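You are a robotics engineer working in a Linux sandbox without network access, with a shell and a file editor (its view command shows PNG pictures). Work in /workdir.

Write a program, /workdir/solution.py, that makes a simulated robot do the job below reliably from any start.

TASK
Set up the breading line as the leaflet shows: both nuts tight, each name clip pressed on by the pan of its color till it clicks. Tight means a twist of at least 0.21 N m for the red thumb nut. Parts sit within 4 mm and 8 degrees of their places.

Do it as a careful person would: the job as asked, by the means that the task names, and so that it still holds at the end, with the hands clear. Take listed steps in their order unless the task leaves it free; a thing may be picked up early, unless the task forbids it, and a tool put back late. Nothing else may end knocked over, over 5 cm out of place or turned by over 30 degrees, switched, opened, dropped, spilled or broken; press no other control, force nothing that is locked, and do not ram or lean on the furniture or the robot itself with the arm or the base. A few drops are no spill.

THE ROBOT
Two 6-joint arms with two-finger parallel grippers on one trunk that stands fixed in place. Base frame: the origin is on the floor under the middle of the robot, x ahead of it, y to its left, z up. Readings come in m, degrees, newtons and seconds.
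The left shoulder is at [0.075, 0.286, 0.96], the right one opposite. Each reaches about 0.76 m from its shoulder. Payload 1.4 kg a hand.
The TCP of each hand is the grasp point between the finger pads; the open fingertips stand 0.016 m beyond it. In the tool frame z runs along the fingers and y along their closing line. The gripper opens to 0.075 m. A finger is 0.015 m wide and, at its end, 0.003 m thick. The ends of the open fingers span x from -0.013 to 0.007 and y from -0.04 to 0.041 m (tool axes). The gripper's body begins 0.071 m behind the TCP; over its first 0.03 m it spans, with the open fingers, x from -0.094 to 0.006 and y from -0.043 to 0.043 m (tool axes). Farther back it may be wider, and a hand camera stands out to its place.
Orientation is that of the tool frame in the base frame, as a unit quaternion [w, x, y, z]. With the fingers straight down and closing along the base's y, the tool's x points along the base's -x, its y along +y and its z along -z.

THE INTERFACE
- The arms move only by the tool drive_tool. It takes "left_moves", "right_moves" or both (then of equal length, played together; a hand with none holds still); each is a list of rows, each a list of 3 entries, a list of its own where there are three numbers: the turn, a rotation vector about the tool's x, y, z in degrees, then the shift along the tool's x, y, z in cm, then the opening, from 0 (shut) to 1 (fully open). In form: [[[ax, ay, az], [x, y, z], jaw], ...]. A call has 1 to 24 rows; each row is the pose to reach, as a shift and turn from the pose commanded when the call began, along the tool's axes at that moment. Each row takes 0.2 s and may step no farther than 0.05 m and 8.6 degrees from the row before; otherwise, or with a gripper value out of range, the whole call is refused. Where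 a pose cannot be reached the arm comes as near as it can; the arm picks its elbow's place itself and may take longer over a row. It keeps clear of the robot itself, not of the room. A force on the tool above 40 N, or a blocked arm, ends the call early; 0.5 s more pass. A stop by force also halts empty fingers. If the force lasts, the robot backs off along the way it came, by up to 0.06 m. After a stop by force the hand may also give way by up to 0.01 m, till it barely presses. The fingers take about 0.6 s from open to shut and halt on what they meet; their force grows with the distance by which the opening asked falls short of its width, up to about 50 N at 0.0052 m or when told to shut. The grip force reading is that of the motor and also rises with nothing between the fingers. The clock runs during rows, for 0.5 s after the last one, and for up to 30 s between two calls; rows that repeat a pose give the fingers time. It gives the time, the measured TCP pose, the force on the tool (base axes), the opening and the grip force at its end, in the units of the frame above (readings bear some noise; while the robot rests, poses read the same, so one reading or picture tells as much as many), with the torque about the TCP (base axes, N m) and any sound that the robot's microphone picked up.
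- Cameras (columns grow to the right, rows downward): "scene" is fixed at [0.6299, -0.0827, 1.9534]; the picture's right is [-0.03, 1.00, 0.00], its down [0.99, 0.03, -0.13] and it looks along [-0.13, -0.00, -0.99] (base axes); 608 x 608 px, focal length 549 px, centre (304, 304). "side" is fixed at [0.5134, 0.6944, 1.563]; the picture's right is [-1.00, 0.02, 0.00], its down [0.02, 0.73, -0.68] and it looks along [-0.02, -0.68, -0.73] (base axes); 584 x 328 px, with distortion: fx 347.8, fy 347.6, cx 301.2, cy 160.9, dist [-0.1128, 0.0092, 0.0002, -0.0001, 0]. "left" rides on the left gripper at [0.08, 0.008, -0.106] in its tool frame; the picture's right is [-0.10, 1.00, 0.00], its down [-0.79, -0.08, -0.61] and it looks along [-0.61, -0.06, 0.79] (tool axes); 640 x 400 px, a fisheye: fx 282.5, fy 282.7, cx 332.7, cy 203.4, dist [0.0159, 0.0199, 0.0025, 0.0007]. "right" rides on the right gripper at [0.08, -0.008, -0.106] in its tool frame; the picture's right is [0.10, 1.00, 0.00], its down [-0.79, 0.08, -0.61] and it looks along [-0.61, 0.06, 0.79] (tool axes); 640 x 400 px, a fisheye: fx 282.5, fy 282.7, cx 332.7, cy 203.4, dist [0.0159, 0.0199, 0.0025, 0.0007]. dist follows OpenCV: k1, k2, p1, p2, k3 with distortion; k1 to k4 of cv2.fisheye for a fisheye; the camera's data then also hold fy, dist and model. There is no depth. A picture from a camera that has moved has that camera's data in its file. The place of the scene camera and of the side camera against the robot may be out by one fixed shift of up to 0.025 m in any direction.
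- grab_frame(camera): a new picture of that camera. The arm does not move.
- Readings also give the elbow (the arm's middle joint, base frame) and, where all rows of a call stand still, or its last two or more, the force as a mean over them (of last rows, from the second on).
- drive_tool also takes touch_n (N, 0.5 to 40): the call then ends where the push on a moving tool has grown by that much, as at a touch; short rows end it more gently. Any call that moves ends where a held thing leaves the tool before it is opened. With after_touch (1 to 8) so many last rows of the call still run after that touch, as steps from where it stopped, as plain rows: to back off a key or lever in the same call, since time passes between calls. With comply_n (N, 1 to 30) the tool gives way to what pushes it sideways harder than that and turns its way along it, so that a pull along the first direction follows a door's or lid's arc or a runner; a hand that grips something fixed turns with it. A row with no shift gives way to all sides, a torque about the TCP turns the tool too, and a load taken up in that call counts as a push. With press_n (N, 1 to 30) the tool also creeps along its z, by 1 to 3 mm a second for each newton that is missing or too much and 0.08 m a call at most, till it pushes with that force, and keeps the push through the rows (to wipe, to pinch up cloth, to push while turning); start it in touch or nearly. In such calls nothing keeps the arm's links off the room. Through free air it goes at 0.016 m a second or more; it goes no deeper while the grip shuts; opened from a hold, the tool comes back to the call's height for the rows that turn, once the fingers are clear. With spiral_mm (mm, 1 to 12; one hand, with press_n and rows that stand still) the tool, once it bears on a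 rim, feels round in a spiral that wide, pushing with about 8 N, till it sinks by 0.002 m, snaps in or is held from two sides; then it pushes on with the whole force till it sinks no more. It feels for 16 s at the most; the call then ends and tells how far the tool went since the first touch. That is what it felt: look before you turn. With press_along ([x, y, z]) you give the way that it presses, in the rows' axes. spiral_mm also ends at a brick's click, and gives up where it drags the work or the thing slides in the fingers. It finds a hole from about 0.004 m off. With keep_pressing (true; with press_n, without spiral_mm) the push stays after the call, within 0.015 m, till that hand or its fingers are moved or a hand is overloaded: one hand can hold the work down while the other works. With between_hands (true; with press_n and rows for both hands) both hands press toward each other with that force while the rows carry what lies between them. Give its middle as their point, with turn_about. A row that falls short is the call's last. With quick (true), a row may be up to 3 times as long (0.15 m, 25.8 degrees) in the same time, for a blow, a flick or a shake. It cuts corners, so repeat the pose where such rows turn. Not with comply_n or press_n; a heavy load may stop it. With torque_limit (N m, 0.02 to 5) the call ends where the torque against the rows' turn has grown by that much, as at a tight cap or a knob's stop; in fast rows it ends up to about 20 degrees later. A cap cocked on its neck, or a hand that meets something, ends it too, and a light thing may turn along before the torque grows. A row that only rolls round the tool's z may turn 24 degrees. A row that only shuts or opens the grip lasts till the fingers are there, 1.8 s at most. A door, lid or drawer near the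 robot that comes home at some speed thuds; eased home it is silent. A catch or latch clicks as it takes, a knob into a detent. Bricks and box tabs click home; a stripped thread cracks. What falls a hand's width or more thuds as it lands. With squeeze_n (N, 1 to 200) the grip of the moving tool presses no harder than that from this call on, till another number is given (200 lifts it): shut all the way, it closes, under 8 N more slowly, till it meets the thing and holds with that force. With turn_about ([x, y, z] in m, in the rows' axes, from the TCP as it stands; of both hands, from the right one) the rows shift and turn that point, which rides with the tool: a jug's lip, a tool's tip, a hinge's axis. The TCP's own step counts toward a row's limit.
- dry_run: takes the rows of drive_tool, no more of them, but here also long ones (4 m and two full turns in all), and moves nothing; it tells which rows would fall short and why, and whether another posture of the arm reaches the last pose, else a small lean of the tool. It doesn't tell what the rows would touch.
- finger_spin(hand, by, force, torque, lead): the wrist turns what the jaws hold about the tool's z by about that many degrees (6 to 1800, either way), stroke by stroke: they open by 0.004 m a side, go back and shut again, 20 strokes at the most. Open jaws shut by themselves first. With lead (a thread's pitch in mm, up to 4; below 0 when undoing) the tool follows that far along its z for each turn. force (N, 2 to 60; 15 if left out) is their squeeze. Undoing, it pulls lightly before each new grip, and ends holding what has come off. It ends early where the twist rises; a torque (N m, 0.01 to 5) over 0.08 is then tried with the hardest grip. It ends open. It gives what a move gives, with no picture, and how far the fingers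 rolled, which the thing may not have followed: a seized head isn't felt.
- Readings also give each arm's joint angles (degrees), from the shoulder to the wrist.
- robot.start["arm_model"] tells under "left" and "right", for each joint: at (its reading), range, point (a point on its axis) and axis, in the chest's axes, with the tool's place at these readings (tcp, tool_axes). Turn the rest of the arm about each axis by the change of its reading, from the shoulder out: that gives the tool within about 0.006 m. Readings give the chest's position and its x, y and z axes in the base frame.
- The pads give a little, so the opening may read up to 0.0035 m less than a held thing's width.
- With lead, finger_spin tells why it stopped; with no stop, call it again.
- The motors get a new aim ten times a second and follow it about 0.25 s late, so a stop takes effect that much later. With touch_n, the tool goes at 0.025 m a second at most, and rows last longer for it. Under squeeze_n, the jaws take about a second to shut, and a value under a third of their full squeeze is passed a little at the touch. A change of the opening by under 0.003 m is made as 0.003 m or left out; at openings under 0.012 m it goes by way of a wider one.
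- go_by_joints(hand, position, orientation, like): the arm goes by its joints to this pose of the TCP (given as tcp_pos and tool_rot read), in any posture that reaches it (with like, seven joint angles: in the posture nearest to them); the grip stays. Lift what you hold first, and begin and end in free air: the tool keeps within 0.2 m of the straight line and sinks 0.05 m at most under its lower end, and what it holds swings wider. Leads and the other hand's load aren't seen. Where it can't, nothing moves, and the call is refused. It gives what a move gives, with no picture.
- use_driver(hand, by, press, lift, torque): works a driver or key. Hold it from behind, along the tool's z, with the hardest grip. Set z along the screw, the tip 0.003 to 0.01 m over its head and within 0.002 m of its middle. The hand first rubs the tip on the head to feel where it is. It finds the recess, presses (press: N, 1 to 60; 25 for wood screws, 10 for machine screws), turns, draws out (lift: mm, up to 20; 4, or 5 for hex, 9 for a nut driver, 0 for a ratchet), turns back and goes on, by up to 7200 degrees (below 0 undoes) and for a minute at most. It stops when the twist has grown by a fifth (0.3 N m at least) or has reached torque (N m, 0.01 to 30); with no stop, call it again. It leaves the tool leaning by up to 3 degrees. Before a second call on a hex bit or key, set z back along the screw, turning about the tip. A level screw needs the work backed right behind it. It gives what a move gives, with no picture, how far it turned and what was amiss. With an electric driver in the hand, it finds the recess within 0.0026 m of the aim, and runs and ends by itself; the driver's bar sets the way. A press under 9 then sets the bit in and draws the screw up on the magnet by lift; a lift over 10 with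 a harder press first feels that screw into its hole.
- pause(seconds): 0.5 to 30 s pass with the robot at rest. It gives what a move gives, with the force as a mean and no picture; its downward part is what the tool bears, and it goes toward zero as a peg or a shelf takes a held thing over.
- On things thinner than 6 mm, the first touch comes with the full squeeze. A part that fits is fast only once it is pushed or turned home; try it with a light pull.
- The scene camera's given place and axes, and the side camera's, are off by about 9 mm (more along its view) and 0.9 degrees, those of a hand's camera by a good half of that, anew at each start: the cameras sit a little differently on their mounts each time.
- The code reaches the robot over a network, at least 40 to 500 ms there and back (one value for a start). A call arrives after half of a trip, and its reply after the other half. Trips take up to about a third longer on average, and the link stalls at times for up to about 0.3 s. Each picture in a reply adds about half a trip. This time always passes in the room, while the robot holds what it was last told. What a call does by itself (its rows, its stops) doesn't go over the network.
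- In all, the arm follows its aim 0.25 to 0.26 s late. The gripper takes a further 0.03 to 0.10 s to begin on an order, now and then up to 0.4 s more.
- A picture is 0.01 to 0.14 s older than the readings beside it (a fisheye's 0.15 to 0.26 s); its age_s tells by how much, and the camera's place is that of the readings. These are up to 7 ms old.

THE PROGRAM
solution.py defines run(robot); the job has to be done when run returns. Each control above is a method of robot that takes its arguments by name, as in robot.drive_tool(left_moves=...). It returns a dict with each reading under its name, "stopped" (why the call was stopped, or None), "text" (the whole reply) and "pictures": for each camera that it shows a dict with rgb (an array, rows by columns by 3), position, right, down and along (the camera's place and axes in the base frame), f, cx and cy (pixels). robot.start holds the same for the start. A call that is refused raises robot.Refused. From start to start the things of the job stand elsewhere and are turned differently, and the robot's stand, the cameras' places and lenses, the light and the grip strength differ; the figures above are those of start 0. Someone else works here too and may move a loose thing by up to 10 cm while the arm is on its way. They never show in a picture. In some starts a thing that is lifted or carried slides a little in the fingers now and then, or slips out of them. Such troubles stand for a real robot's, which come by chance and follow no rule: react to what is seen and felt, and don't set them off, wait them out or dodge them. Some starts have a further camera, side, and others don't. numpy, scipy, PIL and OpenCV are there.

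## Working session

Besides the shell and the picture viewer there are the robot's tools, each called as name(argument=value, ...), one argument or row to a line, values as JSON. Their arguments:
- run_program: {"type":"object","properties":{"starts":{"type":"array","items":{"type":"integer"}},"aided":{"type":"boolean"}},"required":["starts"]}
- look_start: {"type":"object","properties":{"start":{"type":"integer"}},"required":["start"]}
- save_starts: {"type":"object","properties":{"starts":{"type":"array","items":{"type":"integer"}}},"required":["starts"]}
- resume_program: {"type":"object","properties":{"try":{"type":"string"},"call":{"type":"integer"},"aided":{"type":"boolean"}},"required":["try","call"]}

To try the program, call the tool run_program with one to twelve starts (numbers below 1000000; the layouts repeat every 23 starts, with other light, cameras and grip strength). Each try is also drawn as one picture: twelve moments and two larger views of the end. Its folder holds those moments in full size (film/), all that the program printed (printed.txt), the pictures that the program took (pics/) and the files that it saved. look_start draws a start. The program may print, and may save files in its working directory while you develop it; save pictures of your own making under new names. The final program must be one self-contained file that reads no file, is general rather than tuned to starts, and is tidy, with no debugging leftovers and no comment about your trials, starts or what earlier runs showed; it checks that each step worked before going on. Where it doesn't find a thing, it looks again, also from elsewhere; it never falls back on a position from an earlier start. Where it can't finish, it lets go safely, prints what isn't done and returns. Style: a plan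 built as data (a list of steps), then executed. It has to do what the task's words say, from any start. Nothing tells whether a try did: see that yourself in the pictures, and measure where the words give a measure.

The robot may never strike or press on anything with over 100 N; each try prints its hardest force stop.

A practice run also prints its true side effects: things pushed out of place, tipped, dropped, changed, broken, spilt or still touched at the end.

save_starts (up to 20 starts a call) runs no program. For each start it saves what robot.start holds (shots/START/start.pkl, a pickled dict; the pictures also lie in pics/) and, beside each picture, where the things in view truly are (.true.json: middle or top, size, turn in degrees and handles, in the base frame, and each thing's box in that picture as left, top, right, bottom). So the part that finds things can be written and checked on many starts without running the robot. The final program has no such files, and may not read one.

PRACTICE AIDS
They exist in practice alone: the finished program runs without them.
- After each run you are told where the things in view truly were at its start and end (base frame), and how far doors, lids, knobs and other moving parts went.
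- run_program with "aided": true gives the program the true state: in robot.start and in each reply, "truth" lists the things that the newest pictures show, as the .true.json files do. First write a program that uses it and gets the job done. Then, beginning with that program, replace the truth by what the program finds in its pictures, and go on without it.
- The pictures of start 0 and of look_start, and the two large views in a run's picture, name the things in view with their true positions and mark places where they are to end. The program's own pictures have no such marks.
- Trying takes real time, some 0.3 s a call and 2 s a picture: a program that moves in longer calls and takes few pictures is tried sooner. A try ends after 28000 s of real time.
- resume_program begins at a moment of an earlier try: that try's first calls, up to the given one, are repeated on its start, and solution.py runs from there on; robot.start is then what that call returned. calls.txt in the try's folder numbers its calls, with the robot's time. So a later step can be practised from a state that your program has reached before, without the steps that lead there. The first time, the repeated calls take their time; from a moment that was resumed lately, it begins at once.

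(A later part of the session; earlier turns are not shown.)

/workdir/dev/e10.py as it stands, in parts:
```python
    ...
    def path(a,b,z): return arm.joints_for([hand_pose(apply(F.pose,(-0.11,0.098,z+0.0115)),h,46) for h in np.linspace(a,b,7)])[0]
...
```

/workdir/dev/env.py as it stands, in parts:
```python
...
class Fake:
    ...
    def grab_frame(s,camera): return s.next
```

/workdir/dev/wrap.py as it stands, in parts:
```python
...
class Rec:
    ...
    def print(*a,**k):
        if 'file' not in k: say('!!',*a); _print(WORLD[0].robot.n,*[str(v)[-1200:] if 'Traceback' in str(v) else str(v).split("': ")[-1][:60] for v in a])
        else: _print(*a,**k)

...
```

```bash
cd /workdir && cat src/f_arm.py; cat dev/fv.py
```

```text
# ---------------------------------------------------------------- one arm

# By how many degrees friction holds each joint back; the shoulder's grows with the arm's weight on it.
FRICTION, LOADED_FRICTION = np.array([0.55, 0.95, 0.8, 0.65, 0.75, 0.7]), 1.18
SHOULDER = np.eye(6)[1]
STIFFNESS = np.array([80, 80, 80, 10, 10, 10]) * DEG
LAG_ROWS = np.array([0, 0, 0, 0.65, 0.65, 0.65])
DROOP, MOST_BIAS = np.array([0, -0.3, -0.15, 0, 0, 0]), np.array([1, 2, 2, 3, 2.5, 2])
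# A tool that has to be aimed lower than usual by this many degrees of the shoulder rests on something.
BLOCKED_LEAD = 1.6
# What is unknown of an arm: six joint offsets, its foot's shift, and how shoulder and elbow sag.
ARM_DOUBT = np.array([2, 1.5, 1.5, 2, 2, 3.5, 0.015, 0.015, 0.003, 0.7, 0.7])
JOINT_PLAY = np.array([0.15, 0.15, 0.15, 0.3, 0.3, 0.4])
USABLE = JOINT_RANGE + [[3, -3], [3, -3], [21, -3], [2, -2], [3, -3], [2, -2]]
SCATTER = np.array([0.12, 0.25, 0.25, 0.25, 0.15, 0.15])
LOOSE, SNUG = spread(7, 7, 4, 4), spread(1, 2, 1.5, 1.2)
# The most that a row may shift the tool, turn it, and turn a joint.
BRISK, STEADY, GENTLE = (0.03, 5.5, 5.5), (0.01, 3.5, 3.5), (0.004, 2, 2)
PARKED = np.array([-75, 0, 85, 80, 90, 0.0])


class Trouble(Exception):
    """A step did not go as meant."""


def sag(joints, errors):
    upper = np.sin(joints[..., 1:2] * DEG)
    fore = np.sin((joints[..., 1:2] + joints[..., 2:3] - 14) * DEG)
    return errors[9] * (upper + fore) / 2 * SHOULDER + errors[10] * fore * np.eye(6)[2]


class Arm:
    """Knows where its tool truly is, and moves it in spite of soft, sticking joints."""

    def __init__(self, robot, hand):
        self.robot, self.hand = robot, hand
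        self.heard = ""
        self.read(robot.start)
        self.stated_mount = inverse(forward(hand, self.joints)) @ View(robot.start["pictures"][hand]).stated
        self.mount = self.stated_mount
        self.errors, self.error_cov = np.zeros(len(ARM_DOUBT)), np.diag(ARM_DOUBT ** 2)
        self.residual = np.zeros(6)
        self.bias, self.band = DROOP, FRICTION
        self.command, self.jaw = self.joints, FULL_OPENING
        self.load, self.empty_bias = None, DROOP

    def read(self, reply):
        w, x, y, z = reply[self.hand + "_tool_rot"]
        tool = pose(reply[self.hand + "_tcp_pos"], Rotation.from_quat([x, y, z, w]).as_matrix())
        self.joints = self.sharpened(np.delete(reply[self.hand + "_joint angles"], 2), tool)
        self.opening = reply[self.hand + "_opening"]
        self.reply = reply
        self.heard += str(reply.get("heard", ""))

    def sharpened(self, joints, tool):
        """Rounded joint readings, made finer by the tool's pose that was read with them."""
        weights = 1 / spread(0.06, 0.06, 0.05, 0.05)
        slopes = tool_jacobian(self.hand, joints) * weights[:, None]
        miss = weights * gap(tool, forward(self.hand, joints))
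        return joints + np.linalg.solve(slopes.T @ slopes + np.eye(6) / 0.05 ** 2, slopes.T @ miss)

    # Between readings and true poses.

    def modelled(self, joints, errors):
        tool = forward(self.hand, joints + errors[:6] + sag(joints, errors))
        return pose(tool[:3, 3] + errors[6:9], tool[:3, :3])

    def tool_at(self, joints):
        return nudge(self.modelled(joints, self.errors), self.residual)

    @property
    def tool(self):
        return self.tool_at(self.joints)

    def joints_for(self, tools):
        """The readings that put the tool truly at these poses, and the arm's length to spare."""
        tools = np.array(tools)
        tools[..., :3, 3] -= self.residual[:3] + self.errors[6:9]
        tools[..., :3, :3] = turn(-self.residual[3:]) @ tools[..., :3, :3]
        joints, spare = backward(self.hand, tools)
        joints = joints - self.errors[:6]
        return joints - sag(joints - sag(joints, self.errors), self.errors), spare

    def picture(self):
        """A new picture of the hand's camera, with the joint readings that go with it."""
        view = View(self.robot.grab_frame(camera=self.hand)["pictures"][self.hand])
        self.joints = self.sharpened(self.joints, view.stated @ inverse(self.stated_mount))
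        return view

    def camera_belief(self):
        """The camera's likely pose, its covariance, and how the arm's errors move it."""
        camera = self.modelled(self.joints, self.errors) @ self.mount
        slopes = np.array([gap(self.modelled(self.joints, self.errors + 1e-4 * step) @ self.mount, camera)
                           for step in np.eye(len(self.errors))]).T / 1e-4
        play = slopes[:, :6] * JOINT_PLAY
        cov = slopes @ self.error_cov @ slopes.T + play @ play.T + np.diag(spread(0.7, 0.7, 0.1, 0.1) ** 2)
        return camera, cov, slopes

    def learn_camera(self, found, found_cov):
        """Takes in where a picture showed the camera to be."""
        camera, cov, slopes = self.camera_belief()
        gain = self.error_cov @ slopes.T @ inverse(cov)
        self.errors = self.errors + gain @ gap(found, camera)
        self.error_cov = self.error_cov - gain @ (cov - found_cov) @ gain.T + np.diag((ARM_DOUBT / 60) ** 2)
        self.residual = gap(found @ inverse(self.mount), self.modelled(self.joints, self.errors))

    def find_mount(self):
        """Finds the camera's true place on the hand from the fingers' outline. Gives how well it fits."""
        view, along = self.picture(), self.stated_mount[:3, 2]
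        cov = np.diag(spread(3.5, 3.5, 0.4, 0.4) ** 2)
        cov[:3, :3] += np.outer(along, along) * (9 * MM) ** 2
        fingers = Body("fingers", finger_edges(self.opening), np.eye(4), np.zeros(6))
        fit = Fit(view, self.stated_mount, cov, [fingers]).solve(NEAR)
        return fit.camera, fingers.agreement

    # Moving.

    def send(self, commands, hold=0, **options):
        """Plays joint commands as rows, in as many calls as it takes."""
        rows, before = [], self.command
        for command in np.clip(commands, *(USABLE + (-1.3, 1.3)).T):
            step = gap(forward(self.hand, command), forward(self.hand, before))
            count = int(max(length(step[:3]) / 0.04, length(step[3:]) / DEG / 7)) + 1
            rows += list(np.linspace(before, command, count + 1)[1:])
            before = command
        rows += [before] * hold
        for first in range(0, len(rows), 24):
            batch, origin = rows[first:first + 24], inverse(forward(self.hand, self.command))
            steps = [origin @ forward(self.hand, row) for row in batch]
            moves = [[(turn_vector(step[:3, :3]) / DEG).tolist(), (step[:3, 3] * 100).tolist(),
                      float(np.clip(self.jaw / FULL_OPENING, 0, 1))] for step in steps]
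            self.read(self.robot.drive_tool(**{self.hand + "_moves": moves}, **options))
            self.command = batch[-1]
            if reason := self.reply["stopped"] or ("out of reach" in self.reply["text"] and "out of reach"):
                self.resync()
                raise Trouble(f"the {self.hand} arm was stopped: {reason}")

    def resync(self):
        """Sets the arm's command to where the arm is."""
        tool, self.command = forward(self.hand, self.joints), self.joints
        x, y, z, w = Rotation.from_matrix(tool[:3, :3]).as_quat().tolist()
        self.read(self.robot.go_by_joints(hand=self.hand, position=tool[:3, 3].tolist(), orientation=[w, x, y, z]))

    def paced(self, path, pace):
        """Readings for each row along a path from here, eased in and out."""
        path = np.vstack([self.joints, np.clip(path, *USABLE.T)])
        path = np.vstack([np.linspace(a, b, int(np.abs(b - a).max() / 10) + 2)[:-1] for a, b in zip(path, path[1:])]
                         + [path[-1]])
        steps = np.array([tool_jacobian(self.hand, a) @ (b - a) for a, b in zip(path, path[1:])])
        sizes = np.c_[length(steps[:, :3]), length(steps[:, 3:]) / DEG, np.abs(np.diff(path, axis=0)).max(1)]
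        along = np.r_[0, np.cumsum((sizes / pace).max(1) + 1e-9)]
        rows = np.arange(int(along[-1]) + 3)
        done = np.cumsum(np.minimum(np.minimum(rows, rows[::-1]) + 1, 3))
        return np.array([np.interp(done / done[-1] * along[-1], along, column) for column in path.T]).T

    def commands_for(self, rows):
        """Commands for rows of readings, each joint leading by as much as friction and lag hold it back."""
        rest, heading, rests, headings = self.joints, np.zeros(6), [], []
        for joints in rows:
            moving = np.abs(joints - rest) > 0.05
            heading, rest = np.where(moving, np.sign(joints - rest), heading), np.where(moving, joints, rest)
            rests.append(rest)
            headings.append(heading)
        rests = np.vstack([self.joints, rests, rest])
        headings = np.vstack([headings, heading, heading])
        speeds = np.gradient(rests, axis=0)
        bands = self.band + LOADED_FRICTION * SHOULDER * np.sin(rests.clip(0) * DEG)
        return rests + self.bias + headings * bands + speeds * LAG_ROWS, rests, heading

    def follow(self, path, pace=GENTLE):
        """Moves along a path, and learns from where the joints come to rest."""
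        commands, (start, *_, rest), heading = self.commands_for(self.paced(path, pace))
        self.send([*commands, commands[-1], rest + self.bias])
        stuck = np.abs(self.joints - start) < np.minimum(0.08, 0.4 * np.abs(rest - start))
        short = np.abs(heading) * (rest - self.joints) + 0.2 * FRICTION * heading * stuck
        self.bias = np.clip(self.bias + 0.45 * short, -MOST_BIAS, MOST_BIAS)
        self.band = np.clip(self.band + 0.25 * heading * short, 0.3 * FRICTION, 1.7 * FRICTION)

    def bear(self, path, force=(0, 0, 0), pace=GENTLE, **options):
        """Moves in touch with something, and leaves the joints bearing on it with a force."""
        commands, rests, _ = self.commands_for(self.paced(path, pace))
        self.send(commands + [self.effort(force, joints) for joints in rests], hold=1, **options)

    def effort(self, force, joints):
        """How far the commands must lead for the tool to bear with a force."""
        return force @ tool_jacobian(self.hand, joints)[:3] / DEG / STIFFNESS

    def lean(self, joints, force, rows):
        """Lets a force build up against what holds the tool at these readings."""
        self.send(np.linspace(self.command, joints + self.bias + self.effort(force, joints), rows + 1)[1:], hold=1)

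    def relax(self, rows=3):
        self.lean(self.joints, 0 * EZ, rows)

    def straight(self, start, end):
        """The readings along a straight line between two true poses."""
        way = gap(end, start)
        count = int(max(length(way[:3]) / 0.01, length(way[3:]) / DEG / 5)) + 1
        return np.clip(self.joints_for([nudge(start, way * k / count) for k in range(count + 1)])[0], *USABLE.T)

    def swing(self, joints):
        self.follow([joints], BRISK)

    def line(self, tool, pace=GENTLE):
        self.follow(self.straight(self.tool, tool)[1:], pace)

    def slope(self):
        """The tool's shift for each metre that the shoulder alone raises it."""
        way = tool_jacobian(self.hand, self.joints)[:3, 1]
        return way / way[2]

    def dip(self, depth, push=0):
        """Lowers the tool by the shoulder alone. With the other joints stuck, it keeps exactly to its slope."""
        self.bear([self.joints - SHOULDER * depth / tool_jacobian(self.hand, self.joints)[2, 1]], -push * EZ)

    def scale(self, tolerance):
        """The matrix that measures a miss in tolerances, at the foot of the part in hand if there is one.
        A miss along the shoulder's slope counts as height alone."""
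        shear = np.eye(6)
        if self.load:
            shear[:3, 3:] = np.cross(self.tool[:3, :3] @ self.load.in_hand[:3, 3], np.eye(3))
        shear[:2] -= np.outer(self.slope()[:2], shear[2])
        return shear / tolerance[:, None]

    def settle(self, tool, tolerance=SNUG, tries=8):
        """Moves to a true pose and corrects, with the joints best fit for it, till it is within tolerance."""
        if length(gap(tool, self.tool) / LOOSE) > 1:
            self.line(tool)
        scale = self.scale(tolerance)
        for _ in range(tries):
            miss = scale @ gap(tool, self.tool)
            if length(miss) < 1:
                break
            slopes, choices = scale @ tool_jacobian(self.hand, self.joints), []
            for used in list(itertools.product((0, 1), repeat=6))[1:]:
                step = np.linalg.solve((slopes * used).T @ (slopes * used) + 0.01 * np.eye(6), (slopes * used).T @ miss)
                step = np.clip(self.joints + step, *USABLE.T) - self.joints
                choices.append((length(miss - slopes @ step) ** 2 + 0.5 * np.sum((slopes * used * SCATTER) ** 2), step))
            step = min(choices, key=lambda choice: choice[0])[1]
            self.follow([self.joints + step])
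            lift = tool_jacobian(self.hand, self.joints)[2]
            if lift @ (DROOP - self.bias) > BLOCKED_LEAD * abs(lift[1]):
                self.bias, self.band = DROOP, FRICTION
                self.relax()
                raise Trouble(f"something is in the way of the {self.hand} hand")

    def grip(self, opening, **options):
        self.jaw = opening
        self.send([self.command], hold=1, **options)


# fv.py ncols scale [crop x0,y0,x1,y1|-] run:n run:n ...
import sys,glob,cv2,numpy as np
nc,sc,crop=int(sys.argv[1]),float(sys.argv[2]),sys.argv[3]; ims=[]
for a in sys.argv[4:]:
    if ':' in a: run,a=a.split(':'); r,s=run.split('_') if '_' in run else (run,'')
    d=glob.glob(f'/workdir/runs/{r}_start{s or "*"}')[0]; a=max(n for n in (int(f[-8:-4]) for f in glob.glob(d+'/fit/*.jpg')) if n<=int(a)); im=cv2.imread(f'{d}/fit/{a:04d}.jpg')
    if crop!='-': x0,y0,x1,y1=map(int,crop.split(',')); im=im[y0:y1,x0:x1]
    im=cv2.resize(im,None,fx=sc,fy=sc,interpolation=cv2.INTER_AREA); cv2.putText(im,f'{s}:{a}',(4,16),0,.55,(0,255,255),2); ims.append(im)
while len(ims)%nc: ims.append(ims[0]*0)
cv2.imwrite('/workdir/v/a.png',np.vstack([np.hstack(ims[i:i+nc]) for i in range(0,len(ims),nc)]))
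```

```bash
cd /workdir && for s in 1027 1025 1031 1029; do echo $s; grep go_by runs/070_start$s/calls.txt; done; ls runs/070_start1027/pics | head -12; cat runs/070_start1027/pics/$(ls runs/070_start1027/pics | grep json | sed -n 5p) | head -c 600
```

```text
1027
1 0.9 s go_by_joints
5 12.6 s go_by_joints
199 638.0 s go_by_joints
1025
1 0.9 s go_by_joints
5 12.3 s go_by_joints
1143 3274.2 s go_by_joints
1188 3380.5 s go_by_joints
1031
1 0.9 s go_by_joints
5 12.6 s go_by_joints
469 1397.4 s go_by_joints
1029
1 0.9 s go_by_joints
5 12.6 s go_by_joints
889 2526.8 s go_by_joints
000_left.json
000_left.png
000_right.json
000_right.png
000_scene.json
000_scene.png
000_side.json
000_side.png
004_left.json
004_left.png
010_right.json
010_right.png
{"position": [0.3159, 0.3386, 1.0828], "right": [0.1166, 0.9888, 0.0929], "down": [-0.3496, -0.0467, 0.9357], "along": [0.9296, -0.1416, 0.3403], "f": 282.5, "cx": 332.7, "cy": 203.4, "fy": 282.7, "dist": [0.0159, 0.0199, 0.0025, 0.0007], "model": "fisheye", "age_s": 0.201}
```

```bash
cd /workdir && sed -n 180,212p runs/070_start1027/calls.txt | tr '\n' ';'; cat > dev/pv.py <<'EOF'
# pv.py ncols scale run_start from to : the program's pictures between two calls
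import sys,glob,os,cv2,numpy as np
nc,sc=int(sys.argv[1]),float(sys.argv[2]); r,s=sys.argv[3].split('_'); ims=[]
fs=sorted(glob.glob(f'/workdir/runs/{r}_start{s}/pics/*.png'),key=lambda f:int(os.path.basename(f).split('_')[0]))
want=lambda n:any(int(a.split('-')[0])<=n<=int(a.split('-')[-1]) for a in sys.argv[4:])
for f in fs:
    if want(int(os.path.basename(f).split('_')[0])):
        im=cv2.imread(f)
        if 'scene' in f: im=cv2.resize(im[60:410,24:584],(640,400))
        im=cv2.resize(im,None,fx=sc,fy=sc,interpolation=cv2.INTER_AREA); cv2.putText(im,os.path.basename(f)[:-4],(4,16),0,.55,(0,255,255),2); ims.append(im)
while len(ims)%nc: ims.append(ims[0]*0)
cv2.imwrite('/workdir/v/a.png',np.vstack([np.hstack(ims[i:i+nc]) for i in range(0,len(ims),nc)]))
EOF
python dev/pv.py 3 0.7 070_1027 186-212
```

```text
180 584.3 s drive_tool;181 585.8 s drive_tool;182 587.2 s drive_tool;183 589.7 s drive_tool;184 589.9 s grab_frame;185 601.6 s drive_tool;186 607.2 s drive_tool;187 609.4 s drive_tool;188 609.6 s grab_frame;189 616.2 s drive_tool;190 616.4 s grab_frame;191 619.8 s drive_tool;192 620.0 s grab_frame;193 622.5 s drive_tool;194 624.7 s drive_tool;195 626.0 s drive_tool;196 628.7 s drive_tool;197 628.9 s grab_frame;198 637.0 s drive_tool;199 638.0 s go_by_joints;200 644.7 s drive_tool;201 644.9 s grab_frame;202 650.8 s drive_tool;203 650.9 s grab_frame;204 653.7 s drive_tool;205 655.2 s drive_tool;206 656.5 s drive_tool;207 659.0 s drive_tool;208 659.2 s grab_frame;209 663.9 s drive_tool;210 665.2 s drive_tool;211 667.6 s drive_tool;212 673.2 s drive_tool;
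```

View /workdir/v/a.png

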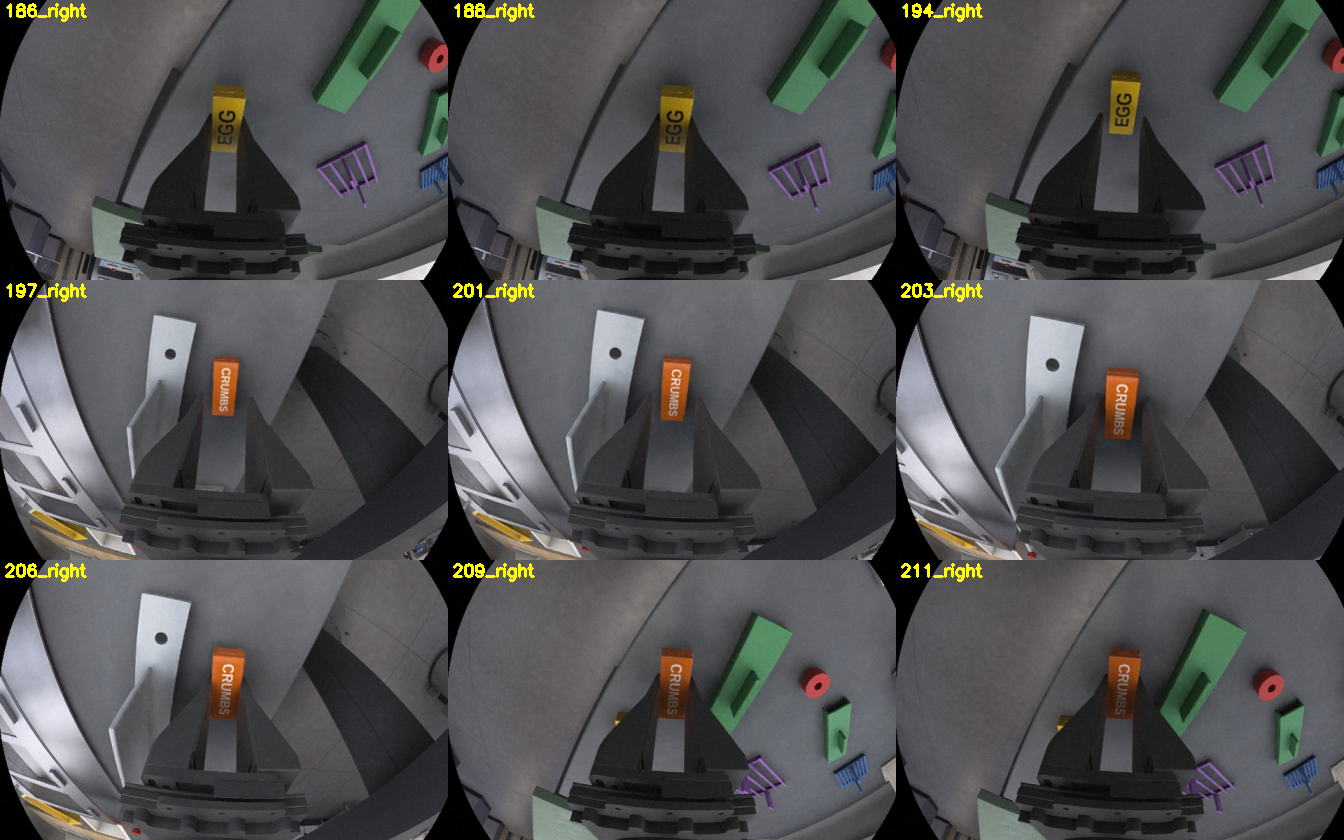

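```bash
cd /workdir && cat > dev/pv.py <<'EOF'
# pv.py ncols scale run_start from-to ... : the program's pictures between two calls
import sys,glob,os,cv2,numpy as np
nc,sc=int(sys.argv[1]),float(sys.argv[2]); r,s=sys.argv[3].split('_'); ims=[]; d=f'/workdir/runs/{r}_start{s}'
fs=[f for f in sorted(glob.glob(d+'/pics/*.png'),key=lambda f:int(os.path.basename(f).split('_')[0])) if '/000_' not in f]
calls=[int(l.split()[0]) for l in open(d+'/calls.txt') if 'grab_frame' in l]; print(len(fs),len(calls))
want=lambda n:any(int(a.split('-')[0])<=n<=int(a.split('-')[-1]) for a in sys.argv[4:])
for n,f in zip(calls,fs):
    if want(n):
        im=cv2.imread(f)
        if 'scene' in f: im=cv2.resize(im[60:410,24:584],(640,400))
        im=cv2.resize(im,None,fx=sc,fy=sc,interpolation=cv2.INTER_AREA); cv2.putText(im,f'{n} '+os.path.basename(f)[:-4],(4,16),0,.55,(0,255,255),2); ims.append(im)
while len(ims)%nc: ims.append(ims[0]*0)
cv2.imwrite('/workdir/v/a.png',np.vstack([np.hstack(ims[i:i+nc]) for i in range(0,len(ims),nc)]))
EOF
python dev/pv.py 3 0.7 070_1027 184-212
```

```text
287 287
```

View /workdir/v/a.png

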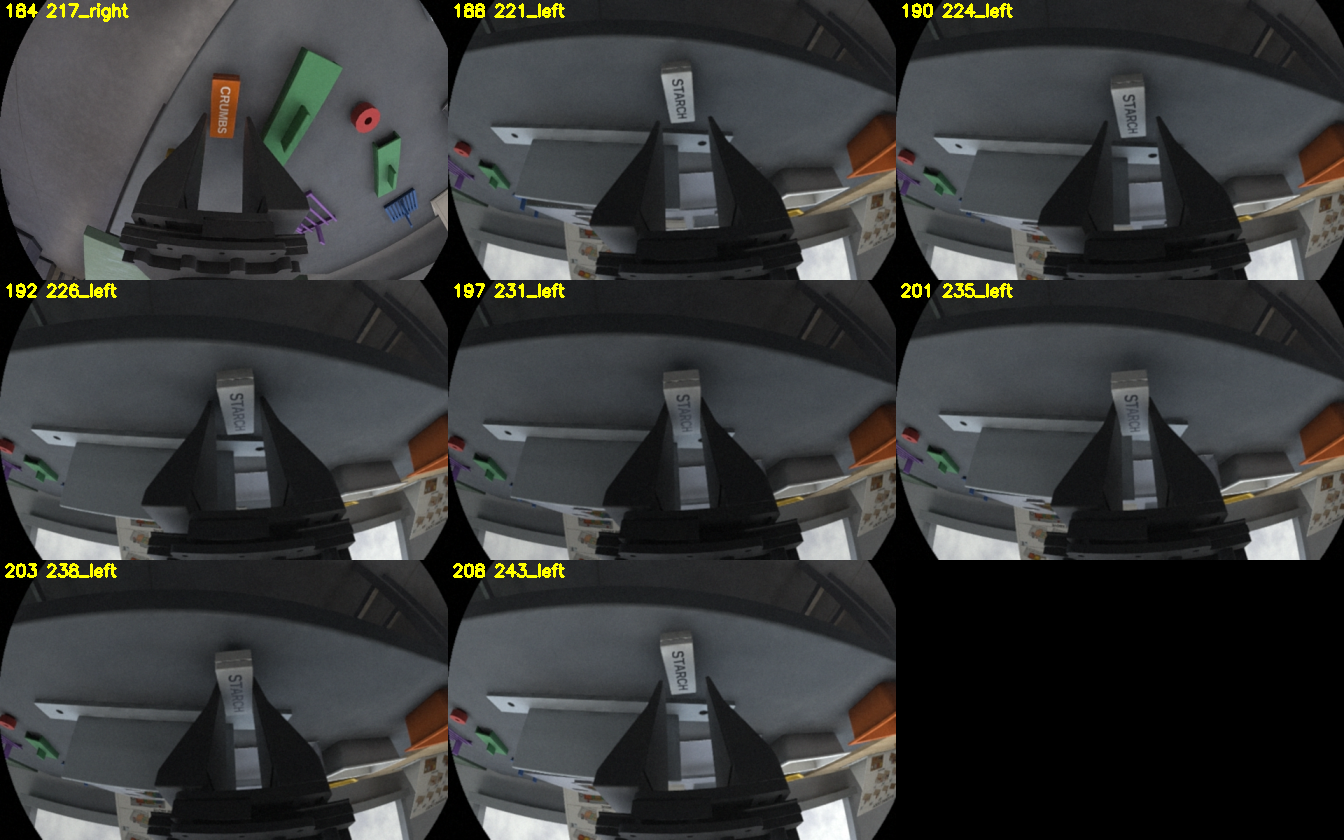

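```bash
cd /workdir && python dev/pv.py 3 0.6 070_1027 213-250 && cp v/a.png v/b.png && python dev/pv.py 4 0.55 070_1025 1095-1260; cat src/c_kin.py
```

```text
287 287
286 286
# ---------------------------------------------------------------- kinematics of one arm

SIDE = {"left": 1.0, "right": -1.0}
FOOT = np.array([0.06, 0.3, 0.96])
UPPER_ARM, FOREARM, WRIST = 0.264, np.array([-0.06, 0, 0.245]), 0.074
HAND = np.array([0.044, 0, 0.1663])
JOINT_RANGE = np.array([[-148, 173], [-88, 118], [2, 175], [-88, 88], [2, 178], [-118, 118]], float)
FINGERS_DOWN = np.diag([-1.0, 1.0, -1.0])
# A straighter arm than this cannot be steered by the tool's pose.
LEAST_BEND = 12 * DEG


def joint_frames(hand, joints):
    """The tool's pose at these joint angles, with a point on each joint's axis and that axis."""
    side = SIDE[hand]
    links = [(FOOT * (1, side, 1), -side * EZ), (0.02 * EX, EY), (UPPER_ARM * EZ, EY),
             (FOREARM, EY), (WRIST * EZ, -side * EX), (0 * EZ, -side * EZ)]
    point, rotation, points, axes = np.zeros(3), np.eye(3), [], []
    for (offset, axis), angle in zip(links, np.asarray(joints) - (0, 0, 0, 0, 90, 0)):
        point = point + rotation @ offset
        points.append(point)
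        axes.append(rotation @ axis)
        rotation = rotation @ turn(axis * angle * DEG)
    return pose(point + rotation @ HAND, rotation), np.array(points), np.array(axes)


def forward(hand, joints):
    return joint_frames(hand, joints)[0]


def tool_jacobian(hand, joints):
    """The tool's shift and turn for one degree of each joint."""
    tool, points, axes = joint_frames(hand, joints)
    return np.hstack([np.cross(axes, tool[:3, 3] - points), axes]).T * DEG


def backward(hand, tool):
    """The joint angles for tool poses (one or many), and how much of the arm's length is to spare."""
    side, rotation = SIDE[hand], tool[..., :3, :3]
    x, y, z = np.moveaxis(tool[..., :3, 3] - rotation @ HAND - FOOT * (1, side, 1), -1, 0)
    swing = np.arctan2(y, x)
    cos, sin = np.cos(swing)[..., None], np.sin(swing)[..., None]
    ahead = cos * rotation[..., 0, :] + sin * rotation[..., 1, :]
    across = cos * rotation[..., 1, :] - sin * rotation[..., 0, :]
    pitch = np.arctan2(ahead[..., 2], rotation[..., 2, 2]) % (2 * np.pi)
    out, up = np.hypot(x, y) - 0.02 - WRIST * np.sin(pitch), z - WRIST * np.cos(pitch)
    span, forearm = np.hypot(out, up), length(FOREARM)
    bend = np.arccos(np.clip((span ** 2 - UPPER_ARM ** 2 - forearm ** 2) / (2 * UPPER_ARM * forearm), -1, 1))
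    bend = np.maximum(bend, LEAST_BEND)
    shoulder = np.arctan2(out, up) - np.arctan2(forearm * np.sin(bend), UPPER_ARM + forearm * np.cos(bend))
    elbow = bend + np.arctan2(-FOREARM[0], FOREARM[2])
    joints = [-side * swing, shoulder, elbow, pitch - shoulder - elbow,
              np.pi / 2 + side * np.arcsin(np.clip(across[..., 2], -1, 1)),
              -side * np.arctan2(across[..., 0], across[..., 1])]
    return np.stack(joints, -1) / DEG, UPPER_ARM + forearm - span
```

View /workdir/v/b.png

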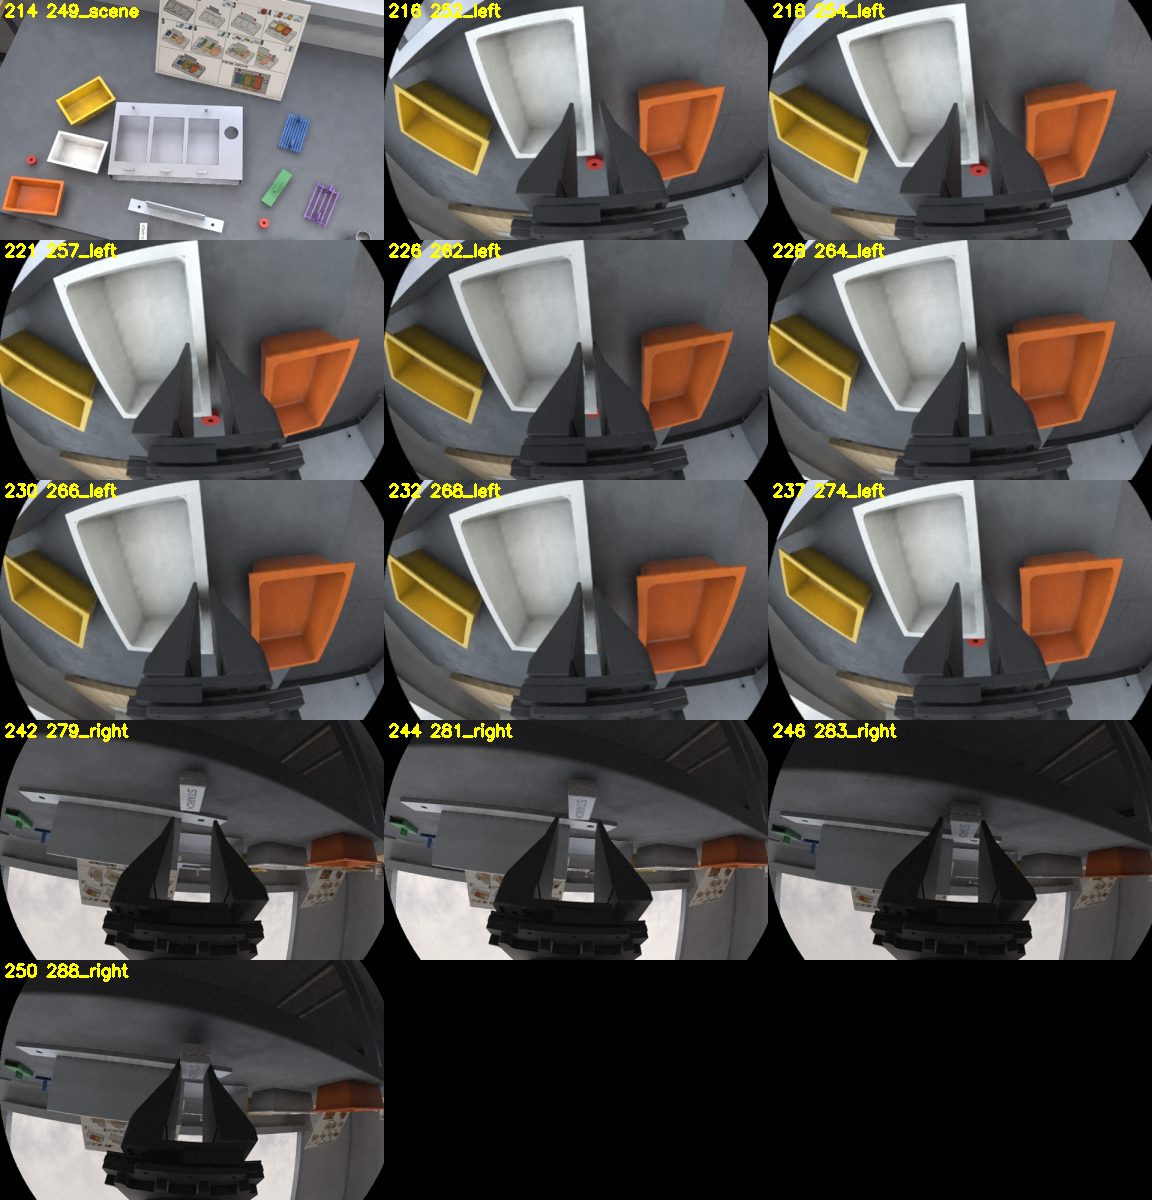

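View /workdir/v/a.png

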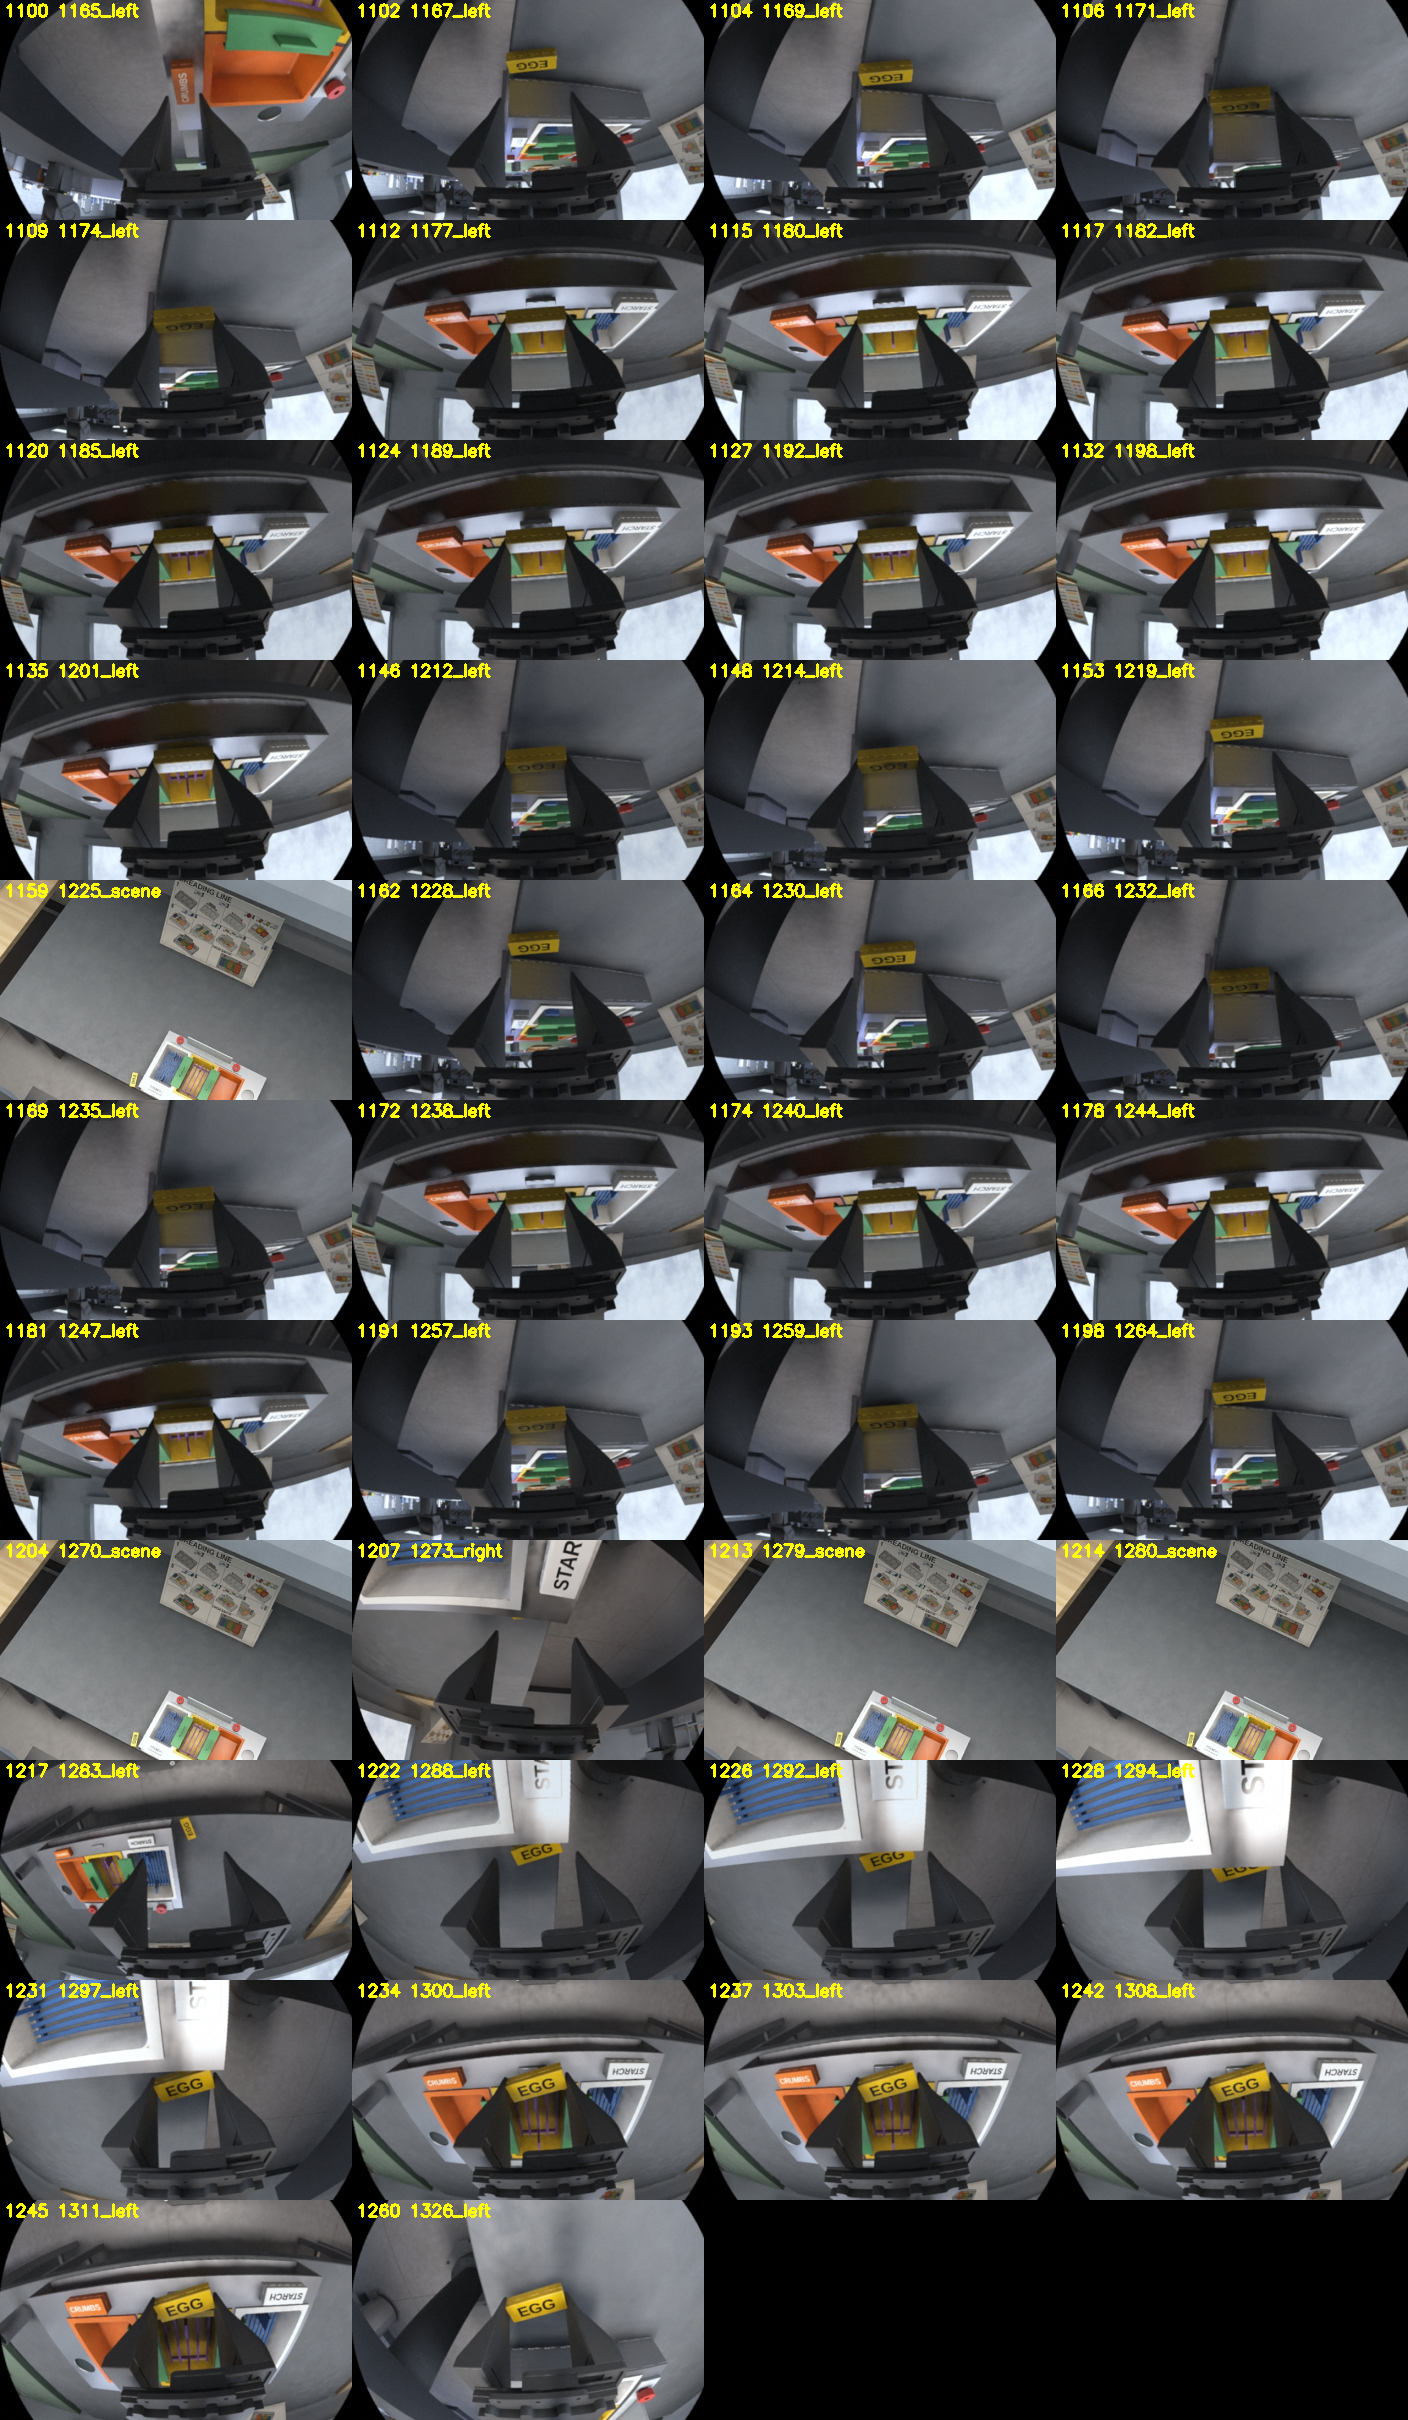

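```bash
cd /workdir && ls runs/070_start1027/film; ls runs/070_start1027/pics | grep scene.png; python - <<'EOF'
import cv2,glob,numpy as np
d='/workdir/runs/070_start1027/'
fs=sorted(glob.glob(d+'film/*.png'))[:5]+[d+'pics/249_scene.png']
ims=[]
for f in fs:
    im=cv2.resize(cv2.imread(f),(608,608))[100:480]; cv2.putText(im,f.split('/')[-1],(4,16),0,.55,(0,255,255),2); ims.append(im)
cv2.imwrite('/workdir/v/a.png',np.vstack([np.hstack(ims[:2]),np.hstack(ims[2:4]),np.hstack(ims[4:])]))
EOF
```

```text
00_0s.png
01_77s.png
02_177s.png
03_378s.png
04_584s.png
05_896s.png
06_1318s.png
07_1627s.png
08_2004s.png
09_2602s.png
10_3205s.png
11_3882s.png
000_scene.png
013_scene.png
249_scene.png
```

View /workdir/v/a.png

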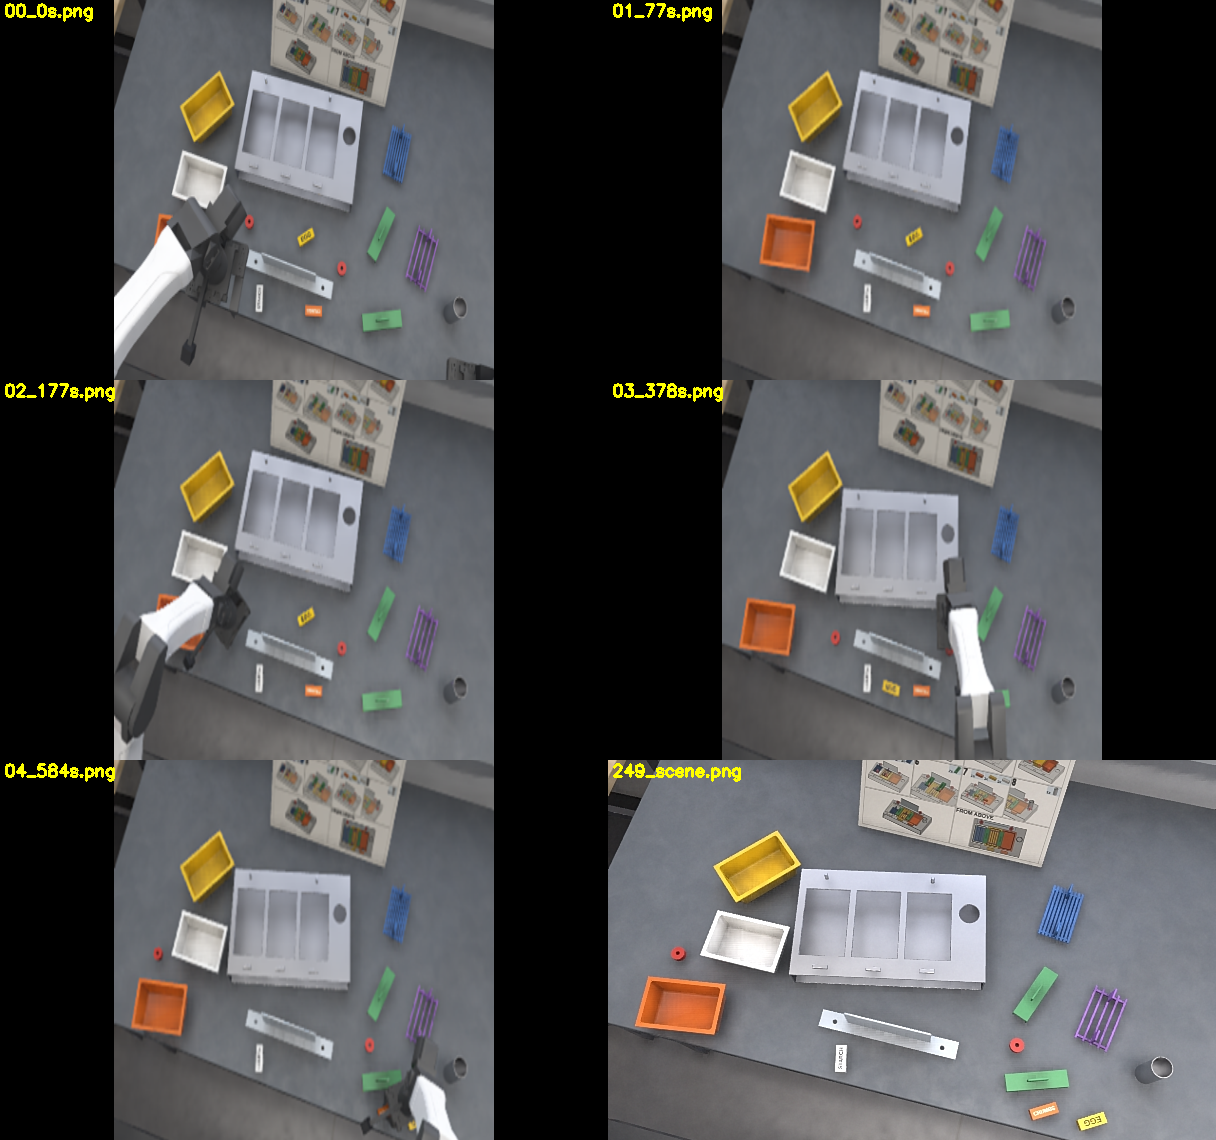

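```bash
cd /workdir && cat > solution.py <<'EOF'
def run(robot):
    print(robot.start["text"][:1200])
    for camera in ("scene", "left"):
        robot.grab_frame(camera=camera)
EOF
```

```text
(no output)
```

resume_program(
  try="070_start1027",
  call=198,
)

```text
start 1027: the program ran to its end; ended at 638 s after 2 calls; force stops 1, the hardest at 40 N; side effects: bl clip starch is still touched; bl crumbs is still touched; picture: runs/071_start1027/film.png
truly, at the start (base frame, m): breading frame middle [0.724, 0.034, 0.778], turned -88.0 degrees; white breading pan middle [0.55, 0.325, 0.765], turned 0.0 degrees; yellow breading pan middle [0.719, 0.358, 0.765], turned -132.0 degrees; orange breading pan middle [0.414, 0.343, 0.765], turned -172.0 degrees; sifting grid middle [0.782, -0.291, 0.761], turned -97.0 degrees; draining grid middle [0.576, -0.404, 0.761], turned -103.0 degrees; drip bridge middle [0.594, -0.269, 0.755], turned 68.0 degrees; drip bridge middle [0.423, -0.301, 0.755], turned -162.0 degrees; fork cup middle [0.488, -0.503, 0.782], turned -94.0 degrees; splash guard middle [0.443, 0.0, 0.777], turned -90.0 degrees; starch name clip middle [0.373, 0.077, 0.747], turned 13.0 degrees; egg name clip middle [0.529, -0.034, 0.747], turned -52.0 degrees; crumbs name clip middle [0.39, -0.092, 0.747], turned 102.0 degrees; red thumb nut middle [0.515, 0.153, 0.748], turned -147.0 degrees; red thumb nut middle [0.493, -0.16, 0.748], turned 177.0 degrees
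truly, at the end (base frame, m): breading frame middle [0.654, 0.048, 0.778], turned -79.0 degrees; white breading pan middle [0.55, 0.325, 0.765], turned 0.0 degrees; yellow breading pan middle [0.719, 0.358, 0.765], turned -132.0 degrees; orange breading pan middle [0.393, 0.402, 0.768], turned -172.0 degrees; sifting grid middle [0.782, -0.291, 0.761], turned -97.0 degrees; draining grid middle [0.576, -0.404, 0.761], turned -103.0 degrees; drip bridge middle [0.594, -0.269, 0.755], turned 68.0 degrees; drip bridge middle [0.423, -0.301, 0.755], turned -162.0 degrees; fork cup middle [0.488, -0.503, 0.782], turned -94.0 degrees; splash guard middle [0.443, 0.0, 0.777], turned -90.0 degrees; starch name clip middle [0.381, 0.49, 0.797], turned 0.0 degrees; egg name clip middle [0.374, -0.414, 0.747], turned 120.0 degrees; crumbs name clip middle [0.37, -0.324, 0.747], turned -60.0 degrees; red thumb nut middle [0.501, 0.466, 0.748], turned -86.0 degrees; red thumb nut middle [0.481, -0.251, 0.748], turned 163.0 degrees
time_s: 637.0
left_tcp_pos: [0.3772, 0.4932, 0.8079]
left_tool_rot: [0.195, 0.019, 0.98, 0.034]
left_ft_force: [-1.4, 0.3, 2.5]
left_torque: [-0.02, -0.05, -0.03]
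left_opening: 0.0192
left_grasp_force: 57.2
left_joint angles: [-31.6, 22.5, 0.0, 119.8, 16.5, 81.4, -32.1]
left_elbow: [0.1629, 0.363, 1.2039]
right_tcp_pos: [0.132, -0.567, 1.0605]
right_tool_rot: [0.1, 0.604, 0.787, -0.079]
right_ft_force: [-1.0, 1.3, -0.5]
right_torque: [0.0, -0.05, -0.02]
right_opening: 0.0282
right_grasp_force: 0.3
right_joint angles: [-74.8, -0.3, 0.0, 85.5, 80.0, 90.2, 0.2]
right_elbow: [0.0651, -0.3181, 1.2239]
left joints allow a turn about the tool's z of: [80.0, -160.0]
chest position: [-0.0002, 0.0, 0.9599]
chest axes: [[1.0, 0.0, 0.0001], [0.0, 1.0, 0.0001], [-0.0001, -0.0001, 1.0]]
stops so far: 1, the hardest at 40 N
stopped in row 23 (left hand): the force on the tool passed its limit at 40 N (the readings are from after the stop); the commanded pose is now the measured one
```

```bash
cd /workdir && cp /tmp/solution_v2.py solution.py; ls runs/071_start1027/pics | tail -5; python - <<'EOF'
import cv2,glob,numpy as np,os
d='/workdir/runs/071_start1027/'
fs=sorted(glob.glob(d+'pics/*.png'),key=lambda f:int(os.path.basename(f).split('_')[0]))[-2:]
a,b=[cv2.imread(f) for f in fs]
cv2.imwrite('/workdir/v/b.png',np.hstack([a[100:500],b]))
EOF
python dev/pv.py 4 0.5 070_1027 14-75
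```

```text
234_scene.json
234_scene.png
235_left.json
235_left.png
287 287
```

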